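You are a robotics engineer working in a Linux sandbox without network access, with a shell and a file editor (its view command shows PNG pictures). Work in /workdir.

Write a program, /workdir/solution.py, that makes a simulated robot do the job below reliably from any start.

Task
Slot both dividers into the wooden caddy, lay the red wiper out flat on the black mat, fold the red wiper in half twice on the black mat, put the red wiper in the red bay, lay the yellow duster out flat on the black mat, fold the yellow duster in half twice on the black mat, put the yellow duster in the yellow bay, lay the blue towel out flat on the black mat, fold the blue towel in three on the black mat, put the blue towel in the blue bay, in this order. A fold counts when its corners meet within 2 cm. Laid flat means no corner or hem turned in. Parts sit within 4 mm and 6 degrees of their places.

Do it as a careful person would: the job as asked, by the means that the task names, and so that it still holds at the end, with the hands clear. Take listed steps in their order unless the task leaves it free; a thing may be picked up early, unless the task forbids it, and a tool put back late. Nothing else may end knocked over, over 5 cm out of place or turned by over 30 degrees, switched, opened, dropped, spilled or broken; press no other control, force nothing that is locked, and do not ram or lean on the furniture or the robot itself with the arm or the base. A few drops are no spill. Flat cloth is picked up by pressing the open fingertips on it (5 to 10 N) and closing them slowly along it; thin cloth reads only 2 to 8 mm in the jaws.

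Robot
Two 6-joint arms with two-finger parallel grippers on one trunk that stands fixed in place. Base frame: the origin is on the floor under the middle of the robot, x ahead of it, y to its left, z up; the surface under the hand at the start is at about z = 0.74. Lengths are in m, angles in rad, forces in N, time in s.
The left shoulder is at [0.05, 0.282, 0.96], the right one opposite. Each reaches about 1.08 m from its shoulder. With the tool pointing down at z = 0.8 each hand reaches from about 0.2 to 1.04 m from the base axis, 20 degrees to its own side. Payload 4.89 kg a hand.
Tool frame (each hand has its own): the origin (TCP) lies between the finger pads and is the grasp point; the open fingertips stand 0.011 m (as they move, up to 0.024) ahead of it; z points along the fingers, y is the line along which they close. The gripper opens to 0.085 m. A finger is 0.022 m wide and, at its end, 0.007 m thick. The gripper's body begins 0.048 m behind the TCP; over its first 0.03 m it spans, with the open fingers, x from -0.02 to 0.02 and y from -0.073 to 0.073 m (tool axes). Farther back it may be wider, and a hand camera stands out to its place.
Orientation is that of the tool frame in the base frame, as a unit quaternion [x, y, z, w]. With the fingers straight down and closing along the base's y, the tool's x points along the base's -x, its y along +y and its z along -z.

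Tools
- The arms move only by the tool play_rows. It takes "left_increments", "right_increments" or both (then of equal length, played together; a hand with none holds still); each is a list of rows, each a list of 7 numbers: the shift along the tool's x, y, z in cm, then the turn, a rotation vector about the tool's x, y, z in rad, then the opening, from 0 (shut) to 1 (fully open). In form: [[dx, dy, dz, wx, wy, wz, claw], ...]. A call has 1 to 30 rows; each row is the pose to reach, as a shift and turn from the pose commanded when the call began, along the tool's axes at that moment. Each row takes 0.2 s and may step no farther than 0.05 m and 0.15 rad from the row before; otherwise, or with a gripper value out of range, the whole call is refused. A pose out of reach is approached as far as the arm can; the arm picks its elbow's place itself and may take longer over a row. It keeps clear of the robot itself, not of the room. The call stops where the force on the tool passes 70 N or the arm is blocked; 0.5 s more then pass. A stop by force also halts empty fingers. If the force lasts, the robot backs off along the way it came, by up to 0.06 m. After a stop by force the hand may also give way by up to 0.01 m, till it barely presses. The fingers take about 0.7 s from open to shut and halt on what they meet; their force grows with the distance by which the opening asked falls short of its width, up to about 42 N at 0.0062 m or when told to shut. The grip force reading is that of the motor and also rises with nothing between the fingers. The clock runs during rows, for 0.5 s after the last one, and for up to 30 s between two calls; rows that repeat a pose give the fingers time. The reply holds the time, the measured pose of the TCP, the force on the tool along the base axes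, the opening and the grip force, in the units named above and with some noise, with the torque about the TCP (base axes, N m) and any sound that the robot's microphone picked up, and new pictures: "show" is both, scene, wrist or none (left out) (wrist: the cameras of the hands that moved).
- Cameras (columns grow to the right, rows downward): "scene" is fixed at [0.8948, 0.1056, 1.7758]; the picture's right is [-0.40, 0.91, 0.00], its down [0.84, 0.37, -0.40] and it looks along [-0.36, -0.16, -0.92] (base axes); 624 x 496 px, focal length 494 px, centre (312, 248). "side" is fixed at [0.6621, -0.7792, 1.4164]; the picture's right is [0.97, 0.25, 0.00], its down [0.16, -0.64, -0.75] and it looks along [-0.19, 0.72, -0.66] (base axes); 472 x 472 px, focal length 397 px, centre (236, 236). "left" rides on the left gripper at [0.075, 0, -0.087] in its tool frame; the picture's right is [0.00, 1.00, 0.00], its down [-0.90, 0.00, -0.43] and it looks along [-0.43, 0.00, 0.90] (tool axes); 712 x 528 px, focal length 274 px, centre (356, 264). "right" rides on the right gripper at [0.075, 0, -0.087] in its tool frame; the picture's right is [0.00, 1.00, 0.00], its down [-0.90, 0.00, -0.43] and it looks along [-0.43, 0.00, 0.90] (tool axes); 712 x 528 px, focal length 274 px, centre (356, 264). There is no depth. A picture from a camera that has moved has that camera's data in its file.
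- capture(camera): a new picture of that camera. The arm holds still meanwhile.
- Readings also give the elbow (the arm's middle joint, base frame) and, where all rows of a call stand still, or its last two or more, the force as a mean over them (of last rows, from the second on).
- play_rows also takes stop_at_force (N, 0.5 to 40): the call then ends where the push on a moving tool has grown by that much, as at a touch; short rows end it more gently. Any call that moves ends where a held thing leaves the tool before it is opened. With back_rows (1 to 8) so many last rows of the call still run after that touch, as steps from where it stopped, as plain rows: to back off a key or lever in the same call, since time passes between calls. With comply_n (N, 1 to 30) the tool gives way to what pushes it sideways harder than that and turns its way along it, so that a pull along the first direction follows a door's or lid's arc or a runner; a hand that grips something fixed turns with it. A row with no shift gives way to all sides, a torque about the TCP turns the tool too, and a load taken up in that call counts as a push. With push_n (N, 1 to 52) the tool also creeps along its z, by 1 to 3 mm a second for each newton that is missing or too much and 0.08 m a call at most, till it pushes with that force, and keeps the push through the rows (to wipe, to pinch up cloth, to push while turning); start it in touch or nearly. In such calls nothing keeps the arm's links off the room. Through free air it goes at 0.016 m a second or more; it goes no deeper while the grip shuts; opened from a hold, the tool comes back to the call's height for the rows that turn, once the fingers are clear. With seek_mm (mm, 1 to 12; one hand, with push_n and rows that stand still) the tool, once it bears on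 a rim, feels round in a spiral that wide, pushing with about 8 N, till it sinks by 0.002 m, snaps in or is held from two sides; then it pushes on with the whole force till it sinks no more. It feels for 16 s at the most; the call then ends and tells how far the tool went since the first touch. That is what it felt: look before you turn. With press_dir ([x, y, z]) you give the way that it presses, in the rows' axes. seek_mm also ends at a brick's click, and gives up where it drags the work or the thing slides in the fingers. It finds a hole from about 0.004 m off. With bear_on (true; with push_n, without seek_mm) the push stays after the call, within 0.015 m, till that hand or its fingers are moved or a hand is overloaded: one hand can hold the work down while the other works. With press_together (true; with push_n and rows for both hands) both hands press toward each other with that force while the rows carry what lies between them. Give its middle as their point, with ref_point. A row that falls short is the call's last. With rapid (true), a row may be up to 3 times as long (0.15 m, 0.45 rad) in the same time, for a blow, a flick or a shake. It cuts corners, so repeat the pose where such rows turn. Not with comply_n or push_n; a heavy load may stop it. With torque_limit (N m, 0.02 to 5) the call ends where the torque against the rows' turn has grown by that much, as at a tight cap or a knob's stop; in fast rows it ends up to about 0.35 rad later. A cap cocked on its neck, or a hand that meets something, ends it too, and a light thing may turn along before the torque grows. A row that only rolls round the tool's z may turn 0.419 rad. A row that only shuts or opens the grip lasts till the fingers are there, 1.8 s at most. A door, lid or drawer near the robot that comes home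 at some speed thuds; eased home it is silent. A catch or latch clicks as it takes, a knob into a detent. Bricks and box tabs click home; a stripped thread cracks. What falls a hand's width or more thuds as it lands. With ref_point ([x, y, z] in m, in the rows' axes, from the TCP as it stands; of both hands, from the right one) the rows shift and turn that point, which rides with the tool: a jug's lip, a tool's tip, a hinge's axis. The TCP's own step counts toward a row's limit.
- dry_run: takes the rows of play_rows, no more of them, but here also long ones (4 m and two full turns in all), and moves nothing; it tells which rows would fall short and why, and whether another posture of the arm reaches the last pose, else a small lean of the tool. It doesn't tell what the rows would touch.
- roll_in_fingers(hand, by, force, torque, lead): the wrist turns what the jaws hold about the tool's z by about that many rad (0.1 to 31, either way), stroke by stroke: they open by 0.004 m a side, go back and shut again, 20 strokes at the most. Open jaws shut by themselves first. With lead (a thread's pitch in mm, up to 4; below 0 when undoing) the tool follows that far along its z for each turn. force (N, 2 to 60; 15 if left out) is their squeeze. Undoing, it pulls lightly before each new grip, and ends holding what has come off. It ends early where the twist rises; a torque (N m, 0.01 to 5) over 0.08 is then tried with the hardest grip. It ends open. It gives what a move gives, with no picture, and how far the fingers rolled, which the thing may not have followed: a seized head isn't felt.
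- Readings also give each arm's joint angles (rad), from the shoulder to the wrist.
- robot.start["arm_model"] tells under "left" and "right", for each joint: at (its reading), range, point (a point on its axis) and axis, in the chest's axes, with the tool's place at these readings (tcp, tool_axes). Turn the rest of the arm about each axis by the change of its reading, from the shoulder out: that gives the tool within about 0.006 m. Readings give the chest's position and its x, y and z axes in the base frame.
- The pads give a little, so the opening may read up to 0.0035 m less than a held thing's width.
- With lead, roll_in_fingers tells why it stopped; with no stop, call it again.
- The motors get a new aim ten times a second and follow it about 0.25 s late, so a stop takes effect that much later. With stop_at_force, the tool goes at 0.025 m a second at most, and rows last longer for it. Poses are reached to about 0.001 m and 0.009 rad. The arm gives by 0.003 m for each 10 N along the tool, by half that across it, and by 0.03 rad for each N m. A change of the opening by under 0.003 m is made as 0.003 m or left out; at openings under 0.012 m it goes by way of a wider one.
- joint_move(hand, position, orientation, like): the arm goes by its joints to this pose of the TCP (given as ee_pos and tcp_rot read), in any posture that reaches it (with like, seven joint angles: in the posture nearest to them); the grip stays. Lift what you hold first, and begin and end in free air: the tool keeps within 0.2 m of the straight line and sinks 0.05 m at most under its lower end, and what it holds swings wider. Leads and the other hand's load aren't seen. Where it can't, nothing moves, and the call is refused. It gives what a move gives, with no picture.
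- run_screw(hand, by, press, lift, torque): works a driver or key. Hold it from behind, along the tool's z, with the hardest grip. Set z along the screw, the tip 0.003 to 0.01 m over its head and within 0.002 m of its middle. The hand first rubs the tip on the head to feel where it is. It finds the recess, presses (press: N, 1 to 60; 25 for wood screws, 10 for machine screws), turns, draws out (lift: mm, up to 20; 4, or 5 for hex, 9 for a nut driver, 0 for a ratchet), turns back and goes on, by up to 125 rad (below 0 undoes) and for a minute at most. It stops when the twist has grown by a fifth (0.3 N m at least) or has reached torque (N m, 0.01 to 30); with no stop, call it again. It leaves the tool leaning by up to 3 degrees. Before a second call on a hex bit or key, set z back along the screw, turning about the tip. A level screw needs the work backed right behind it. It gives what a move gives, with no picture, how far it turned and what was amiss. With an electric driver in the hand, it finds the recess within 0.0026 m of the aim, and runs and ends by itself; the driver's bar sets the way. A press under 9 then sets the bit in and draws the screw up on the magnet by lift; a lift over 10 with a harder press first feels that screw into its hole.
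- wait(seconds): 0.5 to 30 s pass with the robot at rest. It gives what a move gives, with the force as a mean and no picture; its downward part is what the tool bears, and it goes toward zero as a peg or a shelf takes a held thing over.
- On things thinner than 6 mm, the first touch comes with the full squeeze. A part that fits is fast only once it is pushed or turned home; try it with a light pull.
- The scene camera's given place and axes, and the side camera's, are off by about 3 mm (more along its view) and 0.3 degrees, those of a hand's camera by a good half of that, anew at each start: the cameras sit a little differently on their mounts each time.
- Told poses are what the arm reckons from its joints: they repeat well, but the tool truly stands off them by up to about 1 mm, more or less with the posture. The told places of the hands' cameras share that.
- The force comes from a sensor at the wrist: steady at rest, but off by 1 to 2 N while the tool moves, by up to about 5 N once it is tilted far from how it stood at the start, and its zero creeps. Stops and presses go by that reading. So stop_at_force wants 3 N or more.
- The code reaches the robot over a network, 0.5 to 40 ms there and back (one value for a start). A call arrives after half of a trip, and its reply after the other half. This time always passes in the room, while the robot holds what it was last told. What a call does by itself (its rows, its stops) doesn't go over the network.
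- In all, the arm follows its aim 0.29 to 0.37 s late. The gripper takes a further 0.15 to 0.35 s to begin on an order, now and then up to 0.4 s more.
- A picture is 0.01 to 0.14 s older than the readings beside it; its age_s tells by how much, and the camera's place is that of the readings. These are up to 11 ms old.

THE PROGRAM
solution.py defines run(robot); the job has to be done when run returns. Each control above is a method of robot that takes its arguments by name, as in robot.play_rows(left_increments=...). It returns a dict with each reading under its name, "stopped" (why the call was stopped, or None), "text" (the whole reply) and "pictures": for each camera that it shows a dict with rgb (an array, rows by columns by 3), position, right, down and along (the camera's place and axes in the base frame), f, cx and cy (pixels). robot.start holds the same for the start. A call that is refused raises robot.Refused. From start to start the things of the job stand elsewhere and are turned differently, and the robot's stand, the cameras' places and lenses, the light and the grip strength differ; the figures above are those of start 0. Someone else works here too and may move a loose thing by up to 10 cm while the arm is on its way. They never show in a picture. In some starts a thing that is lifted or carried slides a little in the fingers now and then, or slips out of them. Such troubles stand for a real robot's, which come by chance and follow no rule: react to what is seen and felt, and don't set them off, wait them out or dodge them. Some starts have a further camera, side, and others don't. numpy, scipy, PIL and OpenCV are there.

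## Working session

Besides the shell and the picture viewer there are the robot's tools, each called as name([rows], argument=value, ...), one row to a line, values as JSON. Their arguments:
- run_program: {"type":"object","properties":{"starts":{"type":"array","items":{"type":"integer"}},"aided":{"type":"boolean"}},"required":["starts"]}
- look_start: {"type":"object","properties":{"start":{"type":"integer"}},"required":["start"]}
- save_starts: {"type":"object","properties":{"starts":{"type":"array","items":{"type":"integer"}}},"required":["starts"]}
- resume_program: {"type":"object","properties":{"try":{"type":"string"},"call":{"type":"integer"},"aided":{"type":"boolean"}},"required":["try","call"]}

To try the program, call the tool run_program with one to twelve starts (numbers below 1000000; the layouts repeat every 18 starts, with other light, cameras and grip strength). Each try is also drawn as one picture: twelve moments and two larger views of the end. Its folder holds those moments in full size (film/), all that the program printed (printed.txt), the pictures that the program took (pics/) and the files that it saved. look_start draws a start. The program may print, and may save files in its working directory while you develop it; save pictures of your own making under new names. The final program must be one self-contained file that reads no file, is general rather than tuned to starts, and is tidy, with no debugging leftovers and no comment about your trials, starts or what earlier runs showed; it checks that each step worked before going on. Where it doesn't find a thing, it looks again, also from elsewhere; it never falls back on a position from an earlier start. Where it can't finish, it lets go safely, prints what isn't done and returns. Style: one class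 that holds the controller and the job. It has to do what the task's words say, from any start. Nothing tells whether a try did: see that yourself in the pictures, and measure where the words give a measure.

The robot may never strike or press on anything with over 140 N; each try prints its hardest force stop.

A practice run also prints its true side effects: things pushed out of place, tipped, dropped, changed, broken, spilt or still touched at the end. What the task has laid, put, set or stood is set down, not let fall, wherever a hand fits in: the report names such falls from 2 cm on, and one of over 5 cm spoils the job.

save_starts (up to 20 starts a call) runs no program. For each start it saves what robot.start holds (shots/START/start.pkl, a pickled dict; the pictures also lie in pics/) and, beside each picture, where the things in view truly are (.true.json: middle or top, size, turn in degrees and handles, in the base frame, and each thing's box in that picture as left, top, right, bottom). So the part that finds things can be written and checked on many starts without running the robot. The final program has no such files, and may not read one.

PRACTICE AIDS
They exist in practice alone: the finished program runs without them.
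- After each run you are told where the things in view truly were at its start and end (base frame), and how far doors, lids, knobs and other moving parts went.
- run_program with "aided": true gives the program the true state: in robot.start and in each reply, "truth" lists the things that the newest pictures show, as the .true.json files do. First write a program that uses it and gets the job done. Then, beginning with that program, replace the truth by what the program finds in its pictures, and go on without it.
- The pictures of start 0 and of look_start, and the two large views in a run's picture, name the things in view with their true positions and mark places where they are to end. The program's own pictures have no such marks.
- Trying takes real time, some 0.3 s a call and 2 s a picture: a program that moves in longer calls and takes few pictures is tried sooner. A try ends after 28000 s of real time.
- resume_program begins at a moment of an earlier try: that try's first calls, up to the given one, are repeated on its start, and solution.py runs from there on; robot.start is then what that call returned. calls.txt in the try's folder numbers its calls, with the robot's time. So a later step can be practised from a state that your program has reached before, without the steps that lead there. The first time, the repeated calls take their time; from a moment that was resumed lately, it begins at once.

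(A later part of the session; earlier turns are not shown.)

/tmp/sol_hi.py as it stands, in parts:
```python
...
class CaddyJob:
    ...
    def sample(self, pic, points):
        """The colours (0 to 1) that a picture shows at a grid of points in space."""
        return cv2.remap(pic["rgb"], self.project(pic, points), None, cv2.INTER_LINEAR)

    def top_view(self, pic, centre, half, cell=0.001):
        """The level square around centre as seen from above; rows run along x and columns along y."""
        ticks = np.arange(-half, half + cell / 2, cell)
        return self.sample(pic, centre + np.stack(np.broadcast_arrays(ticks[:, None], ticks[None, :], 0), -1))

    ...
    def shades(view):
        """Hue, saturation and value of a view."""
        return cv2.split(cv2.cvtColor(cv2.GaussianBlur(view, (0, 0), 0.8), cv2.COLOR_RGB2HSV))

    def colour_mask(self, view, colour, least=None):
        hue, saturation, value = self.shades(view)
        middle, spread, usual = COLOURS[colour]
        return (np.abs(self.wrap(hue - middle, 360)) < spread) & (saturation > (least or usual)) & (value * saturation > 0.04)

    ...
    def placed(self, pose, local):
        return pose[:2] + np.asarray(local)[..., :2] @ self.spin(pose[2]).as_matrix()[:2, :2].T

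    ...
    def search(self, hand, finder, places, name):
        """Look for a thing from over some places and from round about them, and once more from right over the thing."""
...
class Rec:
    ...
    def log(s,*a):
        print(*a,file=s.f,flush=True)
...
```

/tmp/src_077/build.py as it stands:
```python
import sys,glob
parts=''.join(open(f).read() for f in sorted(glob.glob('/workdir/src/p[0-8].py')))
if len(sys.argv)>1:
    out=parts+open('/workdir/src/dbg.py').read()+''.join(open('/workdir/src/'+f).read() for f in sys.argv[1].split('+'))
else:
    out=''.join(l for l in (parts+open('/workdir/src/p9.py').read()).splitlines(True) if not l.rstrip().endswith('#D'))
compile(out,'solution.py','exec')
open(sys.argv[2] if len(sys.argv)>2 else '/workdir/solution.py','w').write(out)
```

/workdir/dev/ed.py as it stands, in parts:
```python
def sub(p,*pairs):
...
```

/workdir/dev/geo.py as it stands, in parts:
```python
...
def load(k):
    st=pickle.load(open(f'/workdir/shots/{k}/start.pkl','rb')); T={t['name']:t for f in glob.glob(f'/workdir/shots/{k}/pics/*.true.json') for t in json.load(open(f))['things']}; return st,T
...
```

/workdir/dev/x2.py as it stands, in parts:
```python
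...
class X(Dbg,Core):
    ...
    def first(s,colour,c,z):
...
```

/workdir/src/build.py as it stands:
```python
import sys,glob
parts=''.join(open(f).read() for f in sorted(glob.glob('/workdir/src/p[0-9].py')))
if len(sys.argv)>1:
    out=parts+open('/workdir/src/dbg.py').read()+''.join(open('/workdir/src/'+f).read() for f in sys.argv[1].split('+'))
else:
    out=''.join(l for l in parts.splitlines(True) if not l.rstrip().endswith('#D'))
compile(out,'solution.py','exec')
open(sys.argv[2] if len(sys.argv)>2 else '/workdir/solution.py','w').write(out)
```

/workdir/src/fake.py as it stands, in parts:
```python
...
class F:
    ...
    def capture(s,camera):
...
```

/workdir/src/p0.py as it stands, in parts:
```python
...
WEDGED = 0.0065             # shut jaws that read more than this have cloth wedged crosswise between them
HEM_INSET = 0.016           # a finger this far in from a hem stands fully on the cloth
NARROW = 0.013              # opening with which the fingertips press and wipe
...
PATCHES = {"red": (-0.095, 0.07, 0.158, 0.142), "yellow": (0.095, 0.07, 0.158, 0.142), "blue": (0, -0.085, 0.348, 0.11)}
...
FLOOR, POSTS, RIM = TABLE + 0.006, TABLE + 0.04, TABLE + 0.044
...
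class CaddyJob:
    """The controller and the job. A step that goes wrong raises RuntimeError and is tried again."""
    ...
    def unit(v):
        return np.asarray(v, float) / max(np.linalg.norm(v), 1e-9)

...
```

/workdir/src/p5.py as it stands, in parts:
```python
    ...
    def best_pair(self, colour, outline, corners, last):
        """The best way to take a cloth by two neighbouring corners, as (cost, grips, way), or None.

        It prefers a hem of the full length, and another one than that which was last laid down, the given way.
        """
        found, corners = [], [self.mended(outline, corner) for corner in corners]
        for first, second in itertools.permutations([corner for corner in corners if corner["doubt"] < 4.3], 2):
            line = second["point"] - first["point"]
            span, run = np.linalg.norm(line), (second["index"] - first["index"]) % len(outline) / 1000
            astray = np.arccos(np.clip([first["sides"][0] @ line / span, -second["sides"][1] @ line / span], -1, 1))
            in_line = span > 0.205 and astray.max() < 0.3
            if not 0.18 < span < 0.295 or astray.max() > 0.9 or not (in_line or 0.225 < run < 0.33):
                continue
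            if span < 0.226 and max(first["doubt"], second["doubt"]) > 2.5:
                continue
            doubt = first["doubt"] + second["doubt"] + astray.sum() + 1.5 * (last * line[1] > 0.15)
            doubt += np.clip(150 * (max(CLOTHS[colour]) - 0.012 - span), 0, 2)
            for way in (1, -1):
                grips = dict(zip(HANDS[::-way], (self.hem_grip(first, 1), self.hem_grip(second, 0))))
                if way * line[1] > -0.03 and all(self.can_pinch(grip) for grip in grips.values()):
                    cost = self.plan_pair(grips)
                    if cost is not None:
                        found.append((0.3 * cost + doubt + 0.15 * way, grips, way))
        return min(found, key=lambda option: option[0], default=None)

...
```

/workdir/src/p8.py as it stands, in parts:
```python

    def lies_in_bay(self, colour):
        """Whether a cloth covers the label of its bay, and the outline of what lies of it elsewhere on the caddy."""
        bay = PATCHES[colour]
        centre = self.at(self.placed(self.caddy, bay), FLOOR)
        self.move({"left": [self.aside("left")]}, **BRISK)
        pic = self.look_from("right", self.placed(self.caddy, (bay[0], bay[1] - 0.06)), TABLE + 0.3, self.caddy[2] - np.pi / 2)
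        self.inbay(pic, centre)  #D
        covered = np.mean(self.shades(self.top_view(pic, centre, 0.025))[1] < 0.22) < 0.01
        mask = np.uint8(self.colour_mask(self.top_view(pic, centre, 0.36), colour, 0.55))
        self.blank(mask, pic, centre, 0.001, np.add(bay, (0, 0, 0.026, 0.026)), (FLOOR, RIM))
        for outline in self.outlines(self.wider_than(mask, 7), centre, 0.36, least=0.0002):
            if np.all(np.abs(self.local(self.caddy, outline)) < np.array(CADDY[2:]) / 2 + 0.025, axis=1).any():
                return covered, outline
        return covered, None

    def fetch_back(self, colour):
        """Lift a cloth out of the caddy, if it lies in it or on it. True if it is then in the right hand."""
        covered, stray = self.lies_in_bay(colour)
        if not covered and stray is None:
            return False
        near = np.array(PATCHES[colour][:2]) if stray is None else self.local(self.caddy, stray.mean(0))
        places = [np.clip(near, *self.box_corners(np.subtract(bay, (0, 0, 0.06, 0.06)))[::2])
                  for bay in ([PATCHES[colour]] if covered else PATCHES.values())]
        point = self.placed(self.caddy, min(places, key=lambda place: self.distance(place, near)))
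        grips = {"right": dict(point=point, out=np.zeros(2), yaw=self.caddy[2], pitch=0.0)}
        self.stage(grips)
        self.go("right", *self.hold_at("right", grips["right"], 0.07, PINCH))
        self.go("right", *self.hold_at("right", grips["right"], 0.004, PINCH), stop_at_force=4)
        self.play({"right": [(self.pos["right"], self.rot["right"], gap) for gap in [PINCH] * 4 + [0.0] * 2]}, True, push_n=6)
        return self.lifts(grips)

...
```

View /workdir/runs/137_start73/film.png

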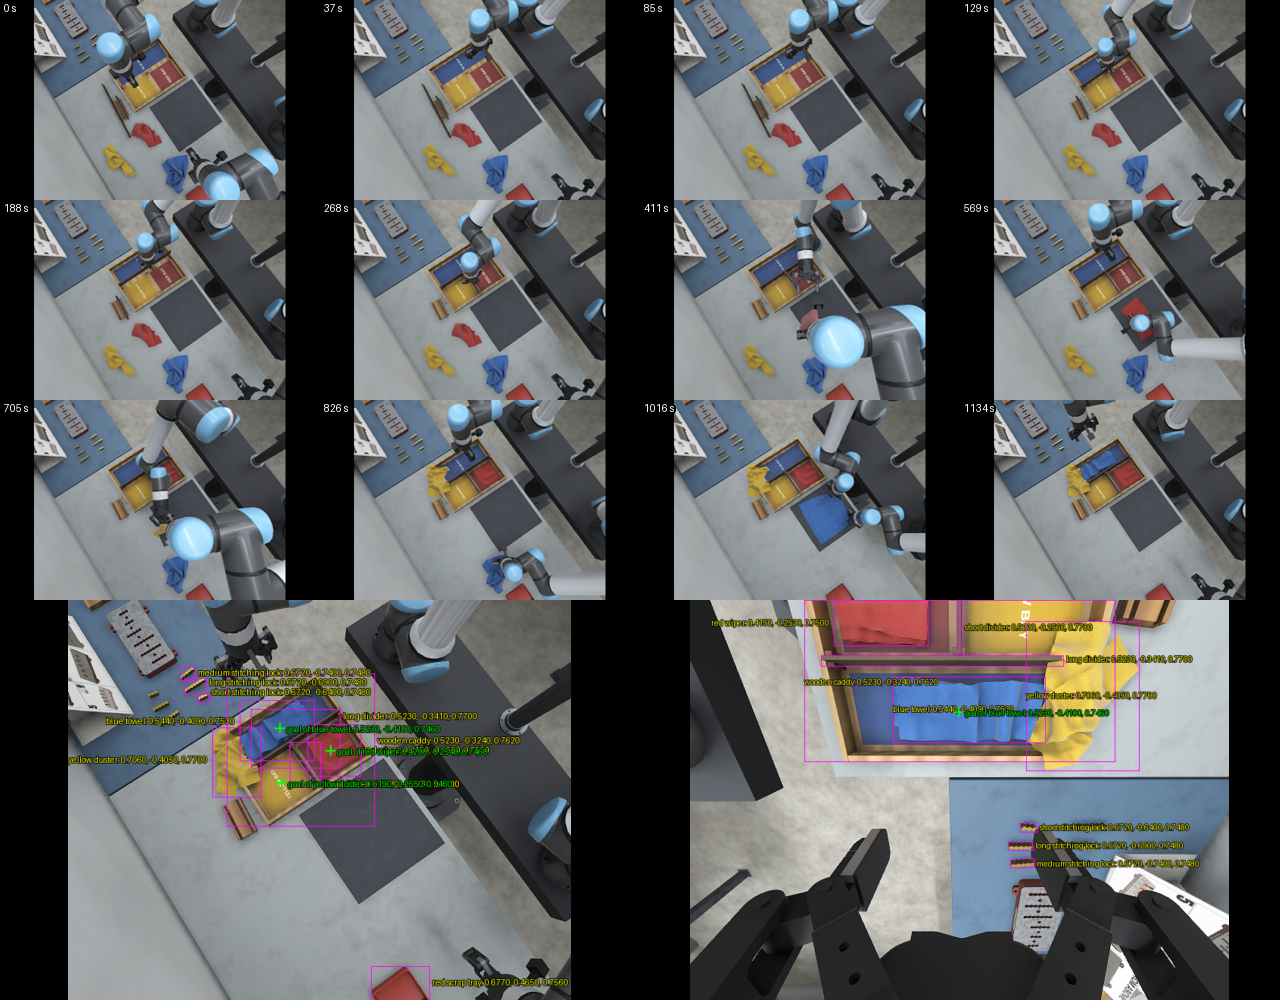

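```bash
cd /workdir; ls runs/137_start74/pics | head -8; f=$(ls runs/137_start74/pics/*.json | sed -n 40p); cat $f | head -c 700; cat > dev/fin.py <<'E'
import sys,glob,json,numpy as np,cv2
rows=[]
for a in sys.argv[1:]:
    k,which=a[:-1],'ry'.index(a[-1]); seq=[[]]
    for f in sorted(glob.glob(f'runs/137_start{k}/pics/*.json'),key=lambda f:int(f.split('/')[-1].split('_')[0])):
        j=json.load(open(f)); p=j.get('position'); 
        if p is None: continue
        seq[-1].append((f,p))
    print(a,[(f.split('/')[-1][:5],round(p[2],2)) for f,p in seq[0]][-75:] if a==sys.argv[1] else '')
E
python3 dev/fin.py 74y
```

```text
000_left.json
000_left.png
000_right.json
000_right.png
000_scene.json
000_scene.png
000_side.json
000_side.png
{"position": [0.4536, 0.2224, 0.9304], "right": [0.865, 0.5018, -0.0022], "down": [-0.1091, 0.1924, 0.9752], "along": [0.4897, -0.8434, 0.2212], "f": 274.2, "cx": 356.0, "cy": 264.0, "age_s": 0.028}74y [('201_r', 0.93), ('203_r', 0.93), ('205_r', 0.93), ('208_r', 0.93), ('210_r', 0.93), ('212_r', 0.93), ('214_r', 0.93), ('230_l', 1.14), ('245_l', 1.14), ('247_l', 1.15), ('254_l', 1.15), ('256_l', 1.15), ('264_l', 1.15), ('266_l', 1.15), ('287_l', 1.02), ('307_l', 1.02), ('322_l', 1.02), ('325_r', 1.16), ('339_r', 1.13), ('341_l', 1.15), ('343_l', 1.09), ('349_r', 0.93), ('351_r', 0.93), ('353_r', 0.93), ('355_r', 0.93), ('358_r', 0.93), ('360_r', 0.93), ('362_r', 0.93), ('377_l', 1.15), ('383_l', 1.15), ('385_l', 1.15), ('393_l', 1.15), ('395_l', 1.15), ('402_l', 1.15), ('404_l', 1.15), ('424_l', 1.02), ('444_l', 1.02), ('458_l', 1.02), ('461_r', 1.16), ('475_r', 1.13), ('477_l', 1.15), ('479_l', 1.09), ('485_r', 0.93), ('487_r', 0.93), ('490_r', 0.93), ('492_r', 0.93), ('494_r', 0.93), ('496_r', 0.93), ('498_r', 0.93), ('504_r', 0.93),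 ('506_r', 0.93), ('508_r', 0.93), ('510_r', 0.93), ('512_r', 0.93), ('514_r', 0.93), ('516_r', 0.93), ('531_l', 1.15), ('545_l', 1.15), ('552_l', 1.15), ('559_l', 1.15), ('565_l', 1.15), ('573_l', 1.15), ('579_l', 1.15), ('586_l', 1.15), ('600_l', 1.15), ('602_l', 1.15), ('608_l', 1.15), ('610_l', 1.15), ('616_l', 1.15), ('618_l', 1.15), ('624_l', 0.9), ('625_r', 0.9), ('638_l', 1.02), ('641_r', 1.16), ('658_r', 1.13)]
```

```bash
cd /workdir; cat > dev/fin.py <<'E'
import sys,glob,json,numpy as np,cv2
MAT={72:(.412,.125),73:(.462,.025),74:(.512,.075),75:(.412,.025),76:(.462,.025),77:(.412,.125),78:(.512,.075),79:(.362,-.025),80:(.512,.125),81:(.512,.075),82:(.462,.075),83:(.512,.075)}
def top(f,c,z,half=.1,n=230):
    j=json.load(open(f)); im=cv2.imread(f[:-4]+'png'); t=np.linspace(-half,half,n)
    G=np.dstack([*np.meshgrid(c[0]+t,c[1]+t,indexing='ij'),np.full((n,n),z)])-j['position']; d=G@j['along']
    return cv2.remap(im,np.float32(j['cx']+j['f']*(G@j['right'])/d),np.float32(j['cy']+j['f']*(G@j['down'])/d),cv2.INTER_CUBIC)
def seqs(k):
    S=[[]]
    for f in sorted(glob.glob(f'runs/137_start{k}/pics/*.json'),key=lambda f:int(f.split('/')[-1].split('_')[0])):
        j=json.load(open(f)); p=j['position']
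        if 'left' in f and 1.0<p[2]<1.04 and j['along'][2]<-.7: S[-1].append(f)
        if 'right' in f and 1.12<p[2]<1.14 and S[-1]: S[-1].append(f); S.append([])
    return S
if __name__=='__main__':
  rows=[]
  for a in sys.argv[1:]:
    k,w=int(a[:-1]),'ry'.index(a[-1]); s=seqs(k)[w]; m=np.array(MAT[k]); I=[]
    for f in s[-4:]:
        im=top(f,m+[(-.04,-.28),(.15,-.28)][w] if 'right' in f else m+[.035,0],.752); cv2.putText(im,a+' '+f.split('/')[-1][:4]+f' /{len(s)}',(2,14),0,.5,(0,255,0),1,cv2.LINE_AA); I.append(im)
    rows.append(np.hstack([I[0]*0]*(4-len(I))+I))
  rows+=[rows[0]*0]*(len(rows)%2)
  cv2.imwrite('dev/m.png',np.vstack([np.hstack(rows[i:i+2]) for i in range(0,len(rows),2)]))
E
python3 dev/fin.py 74y 83y 77r 82r 80r 79r 72r 73r 75r 75y
```

```text
(no output)
```

View /workdir/dev/m.png

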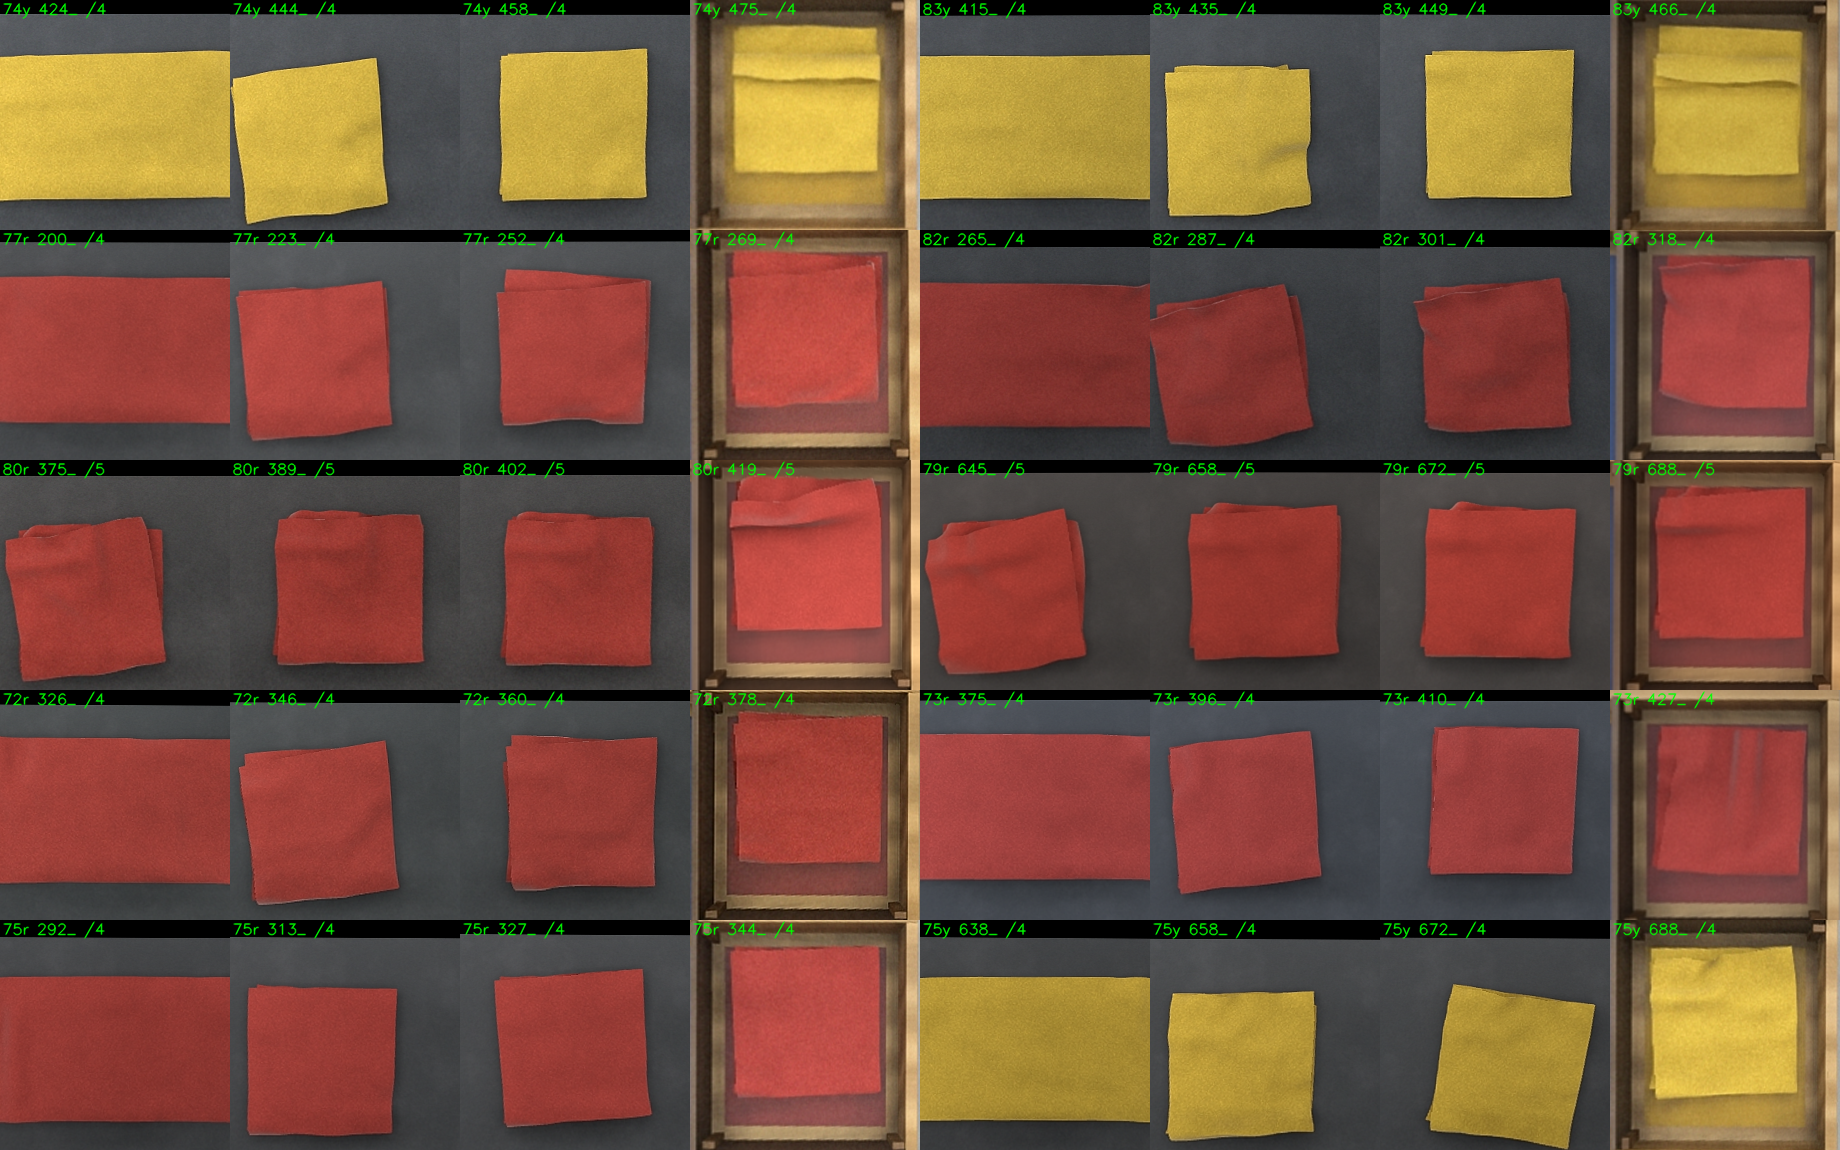

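```bash
cd /workdir; python3 dev/folds.py 136 2>&1 | cut -c1-330 | head -14; grep -n "def inbay" -A6 src/dbg.py | cut -c1-260; grep -n "def top_view" -A14 src/p1.py; grep -n "def shades" -A8 src/p1.py; grep -n "def sample" -A10 src/p1.py; grep -n "def picture" -A16 src/p1.py; grep -n "def look_at_cloth" -A28 src/p1.py; grep -n "def placed" -A5 src/p[12].py; ls runs/136_start66 | sed 's/[0-9]\+/N/g' | sort | uniq -c
```

```text
54: air L-2,-2 R-1,0 | down L-2,0 R0,2 h18 | Q258/128/256/128 a3 o2.9/2.0 d234 F1 L-2,0 R0,1 h11 | air 0,3 4,0 -2,1 -2,-5 | down -4,-6 -1,4 5,0 -1,2 =11 h34 | Q126/134/132/128 a4 o2.4 o4.0 -3,-6 -1,4 5,0 0,2 =11 h23 | air 2,2 2,6 -5,0 0,-8 | down -4,-2 1,1 3,1 0,0 =9 h26 | BAY o3.5 -4,-2 1,1 3,1 0,0 =9 h25 | air L0,0 R-3,-5 | do
55: air L-3,-4 R-2,-8 | down L4,3 R3,1 h19 | Q257/127/256/128 a2 o2.6/2.6 d231 F2 L5,4 R2,1 h9 | air -4,0 -4,5 5,1 2,-5 | down -6,1 8,3 -3,-12 0,7 =21 h34 | Q126/131/131/133 a3 o2.9 o3.8 -6,2 8,3 -4,-12 0,8 =22 h19 | air 0,3 -5,9 7,2 -3,-14 | down -4,6 -1,-9 6,0 -1,2 =18 h22 | BAY o3.5 -4,6 -1,-9 6,0 -1,3 =18 h19 | air L-2,2 R-1
56: air L3,9 R-2,8 | down L-2,-6 R8,-7 h19 | Q258/125/261/131 a6 o2.5/2.9 d235 F2 L-3,-5 R-7,7 h18 | air -2,0 -6,8 5,-2 2,-6 | down -8,2 4,-2 0,4 4,-4 =16 h35 | Q124/125/133/136 a8 o2.9 o4.0 -8,2 4,-2 0,4 4,-4 =16 h26 | air L0,-10 R-1,-6 | down L1,-6 R2,-8 h18 | Q257/127/261/127 a6 o2.9/2.9 d232 F2 L0,-5 R-1,-8 h15 | air L0,8 R-
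57: air L2,2 R-4,-1 | down L6,3 R2,-1 h19 | Q257/130/257/127 a2 o2.9/2.9 d235 F2 L4,3 R2,-1 h11 | air 4,-4 0,-2 -4,5 0,2 | down -9,3 0,3 7,-3 2,-2 =18 h34 | Q123/129/132/131 a4 o2.3 o4.9 -9,3 0,3 7,-3 1,-2 =18 h25 | air 5,-3 -5,-1 -2,5 3,-2 | down -4,4 4,0 6,-2 -6,-2 =16 h26 | BAY o3.6 -4,4 4,0 6,-2 -6,-2 =16 h26 | air L1,1 R0,4
61: air L1,3 R-4,0 | down L3,4 R4,0 h19 | Q259/129/253/126 a2 o2.7/2.4 d238 F2 L2,4 R4,-1 h12 | air -6,5 7,-5 7,1 -9,-1 | down -6,4 -3,-14 12,6 -4,4 =26 h30 | Q126/130/128/146 a3 o4.1 o3.7 -5,4 -3,-13 12,5 -3,3 =25 h27
62: air L1,2 R-11,-11 | down L2,4 R-10,-13 h19 | Q256/126/255/126 a2 o2.9/2.9 d234 F2 L2,4 R-11,-13 h10 | air 6,2 6,3 -1,5 -11,-9 | down -12,-12 4,5 8,3 0,5 =25 h34 | Q126/129/130/134 a3 o3.2 o3.6 -12,-12 5,4 8,2 0,5 =24 h17 | air 7,4 4,4 -6,7 -5,-14 | down -10,-11 6,4 6,4 -1,2 =22 h21 | BAY o3.2 -10,-11 6,4 6,4 -1,2 =22 h21 | a
63: air L-1,2 R1,-3 | down L3,-1 R1,-2 h18 | Q256/129/258/125 a2 o2.6/2.6 d236 F1 L1,-2 R2,-2 h9 | air 4,1 -2,-5 -5,8 4,-3 | down 2,2 -6,-10 -1,10 5,0 =21 h31 | Q127/129/131/134 a5 o4.0 o4.0 2,2 -6,-11 5,-1 -1,9 =21 h20 | air 4,2 0,-10 -8,10 3,-2 | down -4,-4 2,2 -2,4 3,-2 =12 h25 | BAY o3.6 -4,-4 2,2 -2,4 2,-2 =12 h22 | air L0,
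64: air L1,2 R7,8 | down L0,0 R-5,-11 h20 | Q256/126/259/129 a4 o2.4/2.8 d234 F1 L0,0 R-7,-10 h10 | air -2,3 -10,-4 6,4 6,-4 | down -14,-11 4,4 8,-1 0,8 =25 h36 | Q125/129/132/137 a5 o2.4 o3.6 -13,-11 5,4 9,-1 0,7 =24 h18 | air L3,-5 R6,-4 | down L-3,-3 R0,3 h19 | Q257/128/256/125 a3 o2.8/2.8 d237 F0 L-3,-3 R0,3 h11 | air -2,-1 
66: air L0,1 R1,3 | down L1,-1 R1,-1 h19 | Q257/127/259/129 a2 o2.4/2.8 d233 F1 L1,0 R0,-1 h10 | air -4,4 -2,-4 2,0 4,0 | down -8,2 0,1 5,-2 3,-2 =14 h36 | Q125/129/133/133 a3 o2.8 o4.8 -8,2 0,1 5,-2 2,-2 =14 h16 | air 0,3 -4,-4 0,2 4,0 | down -4,2 2,0 3,0 -2,-2 =11 h26 | BAY o4.0 -4,2 2,0 3,0 -2,-2 =11 h18 | air L-1,-2 R-3,-26 
67: air L-1,13 R26,-13 | down L0,13 R25,-14 h19 | Q260/120/261/143 a7 o2.9/2.9 d233 F2 L-2,15 R29,-13 h13 | air L0,4 R-2,4 | down L2,-1 R2,-1 h19 | Q257/126/259/130 a2 o2.3/2.9 d232 F2 L1,0 R2,-2 h11 | air -5,6 -1,-3 4,-4 1,1 | down -3,-5 4,-4 3,1 -4,7 =16 h36 | Q123/130/137/134 a7 o2.9 o4.0 -2,-5 4,-4 4,1 -6,7 =17 h16 | air L-2
68: air L0,0 R0,-3 | down L0,-1 R3,-2 h18 | Q256/127/258/129 a2 o2.4/2.9 d234 F0 L0,-1 R3,-3 h9 | air -5,2 1,0 5,0 -2,-2 | down -9,-1 2,-2 5,3 1,0 =15 h34 | Q125/132/129/131 a3 o2.9 o4.3 -9,-2 2,-1 5,3 1,0 =15 h21 | air -5,6 2,0 6,-2 -4,-4 | down -6,4 4,-1 8,-2 -7,-2 =16 h22 | BAY o3.6 -6,4 4,-1 8,-2 -7,-2 =16 h22 | air L-3,0 R1
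71: air L-2,2 R-3,4 | down L4,2 R7,-2 h19 | Q259/127/254/128 a2 o2.9/2.3 d234 F1 L3,2 R5,-3 h12 | air -3,5 -3,-6 3,-4 4,4 | down -5,-7 3,-3 5,3 -2,6 =14 h33 | Q127/130/129/135 a4 o4.0 o4.4 -5,-7 3,-3 5,3 -3,6 =14 h19 | air -8,8 0,-4 4,-4 4,0 | down -4,0 3,-2 5,0 -4,2 =11 h21 | BAY o3.2 -4,0 3,-2 5,0 -4,2 =11 h19 | air L0,3 R0,-2
120:    def inbay(s,pic,c):
121-        s.note('FOLD','BAY'+s.tag,s.offs()); s.tag=''; s.close(pic,c,s.offs())
122-        if s.colour=='blue': cv2.imwrite(f'k{s.robot.n:03d}.jpg',cv2.resize(cv2.imread(f'f{s.robot.n:03d}.jpg'),(400,400)))
123-    def held(s,tag):
124-        txt=tag+' F%.0f'%s.force('right')[2]
125-        if s.robot.T:
126-            s.picture('right'); pos=s.measured('right')[0]; t=min((s.robot.T[n+' divider'] for n in SLOTS if n+' divider' in s.robot.T),key=lambda t:s.distance(t['centre'],pos))
30:    def top_view(self, pic, centre, half, cell=0.001):
31-        """The level square around centre as seen from above; rows run along x and columns along y."""
32-        ticks = np.arange(-half, half + cell / 2, cell)
33-        return self.sample(pic, centre + np.stack(np.broadcast_arrays(ticks[:, None], ticks[None, :], 0), -1))
34-
35-    @staticmethod
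36-    def shades(view):
37-        """Hue, saturation and value of a view."""
38-        return cv2.split(cv2.cvtColor(cv2.GaussianBlur(view, (0, 0), 0.8), cv2.COLOR_RGB2HSV))
39-
40-    def colour_mask(self, view, colour, least=None):
41-        hue, saturation, value = self.shades(view)
42-        middle, spread, usual = COLOURS[colour]
43-        return (np.abs(self.wrap(hue - middle, 360)) < spread) & (saturation > (least or usual)) & (value * saturation > 0.04)
44-
36:    def shades(view):
37-        """Hue, saturation and value of a view."""
38-        return cv2.split(cv2.cvtColor(cv2.GaussianBlur(view, (0, 0), 0.8), cv2.COLOR_RGB2HSV))
39-
40-    def colour_mask(self, view, colour, least=None):
41-        hue, saturation, value = self.shades(view)
42-        middle, spread, usual = COLOURS[colour]
43-        return (np.abs(self.wrap(hue - middle, 360)) < spread) & (saturation > (least or usual)) & (value * saturation > 0.04)
44-
26:    def sample(self, pic, points):
27-        """The colours (0 to 1) that a picture shows at a grid of points in space."""
28-        return cv2.remap(pic["rgb"], self.project(pic, points), None, cv2.INTER_LINEAR)
29-
30-    def top_view(self, pic, centre, half, cell=0.001):
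31-        """The level square around centre as seen from above; rows run along x and columns along y."""
32-        ticks = np.arange(-half, half + cell / 2, cell)
33-        return self.sample(pic, centre + np.stack(np.broadcast_arrays(ticks[:, None], ticks[None, :], 0), -1))
34-
35-    @staticmethod
36-    def shades(view):
3:    def picture(self, camera):
4-        """A new picture, freed of the mount's error and of the colour cast that the grey table first had."""
5-        pic = self.robot.capture(camera=camera)["pictures"][camera]
6-        pic = dict(pic, rgb=np.float32(pic["rgb"]) / 255)
7-        if camera in self.mounts:
8-            pic["position"] = pic["position"] + self.rot[camera].apply(self.mounts[camera])
9-        if camera not in self.casts:
10-            pixels, cast = self.top_view(pic, np.array([0.62, 0, TABLE]), 0.28, 0.004).reshape(-1, 3), 1
11-            for _ in range(2):
12-                grey = pixels[(pixels / cast).min(1) > np.maximum(0.2, 0.72 * (pixels / cast).max(1))]
13-                if len(grey):
14-                    cast = np.median(grey[grey[:, 1] > 0.7 * np.percentile(grey[:, 1], 90)], axis=0)
15-                    cast /= cast.mean()
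16-            self.casts[camera] = cast
17-        return dict(pic, rgb=pic["rgb"] / self.casts[camera])
18-
19-    @staticmethod
154:    def look_at_cloth(self, colour, eye=(0, 0, 0.32)):
155-        """Find a cloth, look straight down on it with the left hand and return its outline."""
156-        for shift in ((0, 0), (0.25, 0), (0.1, 0.3), (0.3, 0.3), (0.25, -0.15)):
157-            around = self.mat[:2] + shift
158-            for _ in range(3):
159-                pos = self.at(around, TABLE) + (eye if self.distance(around, self.mat) < 0.15 else UP * 0.26)
160-                self.move({"left": [(self.nearest("left", pos), self.down(), JAW)] * 3, "right": [self.aside("right")]}, **BRISK)
161-                pic = self.picture("left")
162-                outline = self.cloth_outline(pic, colour, self.mat, 0.66)
163-                if outline is not None:
164-                    outline = self.cloth_outline(pic, colour, outline.mean(0))
165-                if outline is None:
166-                    break
167-                if self.distance(outline.mean(0), around) < 0.12:
168-                    self.draw(outline, colour)  #D
169-                    return outline
170-                around = outline.mean(0)
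171-        raise RuntimeError(f"the {colour} cloth is not in sight")
172-
src/p2.py:4:    def placed(self, pose, local):
src/p2.py-5-        return pose[:2] + np.asarray(local)[..., :2] @ self.spin(pose[2]).as_matrix()[:2, :2].T
src/p2.py-6-
src/p2.py-7-    def local(self, pose, points):
src/p2.py-8-        return (np.asarray(points)[..., :2] - pose[:2]) @ self.spin(pose[2]).as_matrix()[:2, :2]
src/p2.py-9-
     71 cN_left.pkl
     74 cN_right.pkl
      1 calls.txt
      8 fN.jpg
      1 film
      1 film.png
      2 gN.jpg
     35 hN.jpg
      3 kN.jpg
      1 log.txt
      1 pics
      1 printed.txt
      4 sN.jpg
      1 solution.py
     36 vN.jpg
```

```bash
cd /workdir; cat dev/pk.py | cut -c1-260; grep -a "RES" runs/136_start66/log.txt | tail -12 | cut -c1-200; python3 - <<'E'
import glob,json
for f in sorted(glob.glob('runs/137_start73/pics/*.json')):
    n=int(f.split('/')[-1][:3])
    if 425<n<530: j=json.load(open(f)); print(f.split('/')[-1][:5],[round(x,2) for x in j['position']],end='; ')
E
```

```text
import glob,re,sys,cv2,numpy as np
I=[]
for d in sorted(glob.glob(f'runs/{sys.argv[1]}_*')):
    n=0; L=open(d+'/log.txt').read().split('\n')
    for i,l in enumerate(L):
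        m=re.match(r'#(\d+)',l)
        if m: n=int(m.group(1))
        if '* truth' in l: T=np.array(eval(l[l.index('[['):]))
        if re.search(r'FOLD Q1',l):
            D=lambda a,b:np.linalg.norm(T[a]-T[b])*1000
            adj=max(D(0,1),D(1,2),D(2,3),D(3,0)); dia=max(D(0,2),D(1,3))
            im=cv2.imread(f'{d}/f{n:03d}.jpg')[160:500,160:500]; im=cv2.resize(im,(270,270),interpolation=cv2.INTER_AREA)
            cv2.putText(im,f"{d.split('start')[1]}:{n} {adj:.0f}/{dia:.0f}"+(' X' if 'TROUBLE' in L[i+1] else ''),(3,264),0,.6,(0,255,255),2,cv2.LINE_AA); I.append(im)
I+=[I[0]*0]*(-len(I)%7)
cv2.imwrite('dev/m.png',np.vstack([np.hstack(I[i:i+7]) for i in range(0,len(I),7)]))
  * RES over F-1 0,0,-21 t0 z105
  * RES A F-1 0,-3,-21 t9 z73
  * RES B F-1 -0,-0,-21 t0 z72
  * RES in F0 0,-0,-21 t0 z46
  * RES [1.0, 1.0, 1.0, 1.0]
  * RES done short 148
  * RES flat 290
  * RES done red 410
  * RES flat 493
  * RES done yellow 612
  * RES flat 999
  * RES done blue 1073
427_r [0.43, -0.24, 1.13]; 429_l [0.38, 0.03, 1.15]; 431_l [0.78, 0.09, 1.09]; 437_r [0.46, -0.22, 0.93]; 439_r [0.46, -0.22, 0.93]; 441_r [0.46, -0.22, 0.93]; 443_r [0.46, -0.22, 0.93]; 445_r [0.46, -0.22, 0.93]; 447_r [0.46, -0.22, 0.93]; 449_r [0.46, -0.22, 0.93]; 459_l [0.45, 0.22, 0.93]; 461_l [0.45, 0.22, 0.93]; 463_l [0.45, 0.22, 0.93]; 465_l [0.45, 0.22, 0.93]; 467_l [0.45, 0.22, 0.93]; 469_l [0.45, 0.22, 0.93]; 471_l [0.45, 0.22, 0.93]; 481_r [0.45, -0.22, 0.93]; 483_r [0.45, -0.22, 0.93]; 485_r [0.45, -0.22, 0.93]; 487_r [0.45, -0.22, 0.93]; 489_r [0.45, -0.22, 0.93]; 491_r [0.45, -0.22, 0.93]; 493_r [0.45, -0.22, 0.93]; 502_l [0.45, 0.22, 0.93]; 504_l [0.45, 0.22, 0.93]; 506_l [0.45, 0.22, 0.93]; 509_l [0.45, 0.22, 0.93]; 511_l [0.45, 0.22, 0.93]; 513_l [0.45, 0.22, 0.93]; 515_l [0.45, 0.22, 0.93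]; 525_r [0.45, -0.22, 0.93]; 
```

```bash
cd /workdir; python3 - <<'E'
import sys; sys.path.insert(0,'dev')
from ed import sub
sub('p8.py','''    def lies_in_bay(self, colour):
        """Whether a cloth covers the label of its bay, and the outline of what lies of it elsewhere on the caddy."""''',
'''    def shadow_across(self, pic, bay):
        """How much darker than its surroundings a line across the cloth in a bay is. A flap that is turned back casts one."""
        grid = np.stack(np.meshgrid(np.arange(-0.056, 0.02, 0.001), np.arange(-0.04, 0.04, 0.001), indexing="ij"), -1)
        points = np.dstack([self.placed(self.caddy, grid + bay[:2]), np.full(grid.shape[:2], FLOOR + 0.006)])
        value = cv2.blur(self.shades(self.sample(pic, points))[2], (5, 1))
        return float(np.median(1 - (value / (ndimage.grey_closing(value, (15, 1)) + 1e-6)).min(0)))

    def lies_in_bay(self, colour):
        """Whether a cloth covers its bay's label, whether it lies smooth, and the outline of what lies elsewhere on the caddy."""''',
'''        mask = np.uint8(self.colour_mask(self.top_view(pic, centre, 0.36), colour, 0.55))''',
'''        smooth = colour == "blue" or self.shadow_across(pic, bay) < FLAP_SHADOW * self.leniency
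        mask = np.uint8(self.colour_mask(self.top_view(pic, centre, 0.36), colour, 0.55))''',
'return covered, outline','return covered, smooth, outline','return covered, None','return covered, smooth, None',
'''        covered, stray = self.lies_in_bay(colour)
        if not covered and stray''','''        covered, _, stray = self.lies_in_bay(colour)
        if not covered and stray''',
'''                covered, stray = self.lies_in_bay(colour)
                if covered and stray is None:
                    return
                raise RuntimeError(f"the {colour} cloth does not lie in its bay")''','''                covered, smooth, stray = self.lies_in_bay(colour)
                if covered and smooth and stray is None:
                    return
                raise RuntimeError(f"the {colour} cloth does not lie neatly in its bay")''')
sub('p0.py','''HEM_INSET =''','''FLAP_SHADOW = 0.2           # a line this much darker than the cloth around it is the edge of a raised flap
HEM_INSET =''')
sub('p5.py','''[first["sides"][0] @ line / span, -second["sides"][1] @ line / span]''','''np.array([first["sides"][0], -second["sides"][1]]) @ self.unit(line)''')
E
python3 src/build.py; cat > dev/sh.py <<'E'
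import sys,glob,json,re,pickle,numpy as np,cv2
sys.path[:0]=['dev','.']; import solution as S; from fin import *
s=S.CaddyJob.__new__(S.CaddyJob); out=[]
for k in MAT:
    for w,q in enumerate(seqs(k)[:2]):
        if (k,w)==(73,1): continue
        j=json.load(open(q[-1])); p={a:np.array(b) for a,b in j.items()}; p['rgb']=np.float32(cv2.imread(q[-1][:-4]+'png')[...,::-1])/255
        s.caddy=np.r_[np.add(MAT[k],[.056,-.35]),0]; out.append((round(s.shadow_across(p,S.PATCHES[['red','yellow'][w]]),3),f'{k}{"ry"[w]}'))
print(sorted(out)[::-1]); out=[]
from geo import load
for d in sorted(glob.glob('runs/1[23][0-9]_*')):
    try: L=open(d+'/log.txt').read().split('\n')
    except Exception: continue
    k=int(d.split('start')[1].split('_')[0]); T=None; col=None
    for l in L:
        m=re.match(r"#(\d+) .*capture.*right",l)
        if m: n=int(m[1])
        m=re.match(r"  \* SEE (\w+)",l)
        if m: col=m[1]
        m=re.search(r"FOLD BAY.* =(\d+)",l)
        if m and col in('red','yellow'):
            T=T or load(k%18)[1]
            try: p=pickle.load(open(f'{d}/c{n:03d}_right.pkl','rb'))['pic']
            except Exception: continue
            p['rgb']=np.float32(cv2.imdecode(p['rgb'],1))/255
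            s.caddy=np.r_[np.array(T['black mat']['top'][:2])+[.056,-.35],0]; out.append((round(s.shadow_across(p,S.PATCHES[col]),3),d[5:8]+'/'+str(k)+col[0],int(m[1])))
print(len(out),sorted(out)[::-1][:16]); a=np.array([o[2] for o in out]); print((a<=20).sum(),(a>20).sum(),(a>25).sum()); b=[o[2] for o in out if o[1][:3]=='136']; print(sorted(b))
E
timeout 200 python3 dev/sh.py; grep -a -l "goes back to the mat" runs/*/log.txt | tail
```

```text
[(0.269, '80r'), (0.266, '83y'), (0.258, '74y'), (0.142, '72y'), (0.106, '79r'), (0.078, '78r'), (0.054, '82y'), (0.053, '75y'), (0.044, '76y'), (0.038, '78y'), (0.038, '72r'), (0.033, '81r'), (0.028, '76r'), (0.027, '82r'), (0.027, '74r'), (0.024, '79y'), (0.024, '77y'), (0.024, '75r'), (0.023, '80y'), (0.022, '83r'), (0.022, '77r'), (0.022, '73r'), (0.018, '81y')]
18 [(0.271, '136/63y', 55), (0.144, '136/62r', 22), (0.101, '136/63r', 12), (0.083, '136/68r', 16), (0.076, '136/57r', 16), (0.047, '136/71r', 11), (0.04, '136/71y', 16), (0.03, '124/12y', 14), (0.028, '136/54r', 9), (0.027, '124/6y', 11), (0.027, '124/14y', 21), (0.025, '124/10y', 27), (0.024, '136/66r', 11), (0.023, '136/66y', 9), (0.022, '136/55r', 18), (0.021, '124/2y', 47)]
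13 5 3
[9, 9, 10, 11, 11, 12, 14, 16, 16, 16, 18, 22, 55]
runs/115_start0/log.txt
runs/115_start2/log.txt
runs/115_start7/log.txt
runs/115_start9/log.txt
runs/117_start9/log.txt
```

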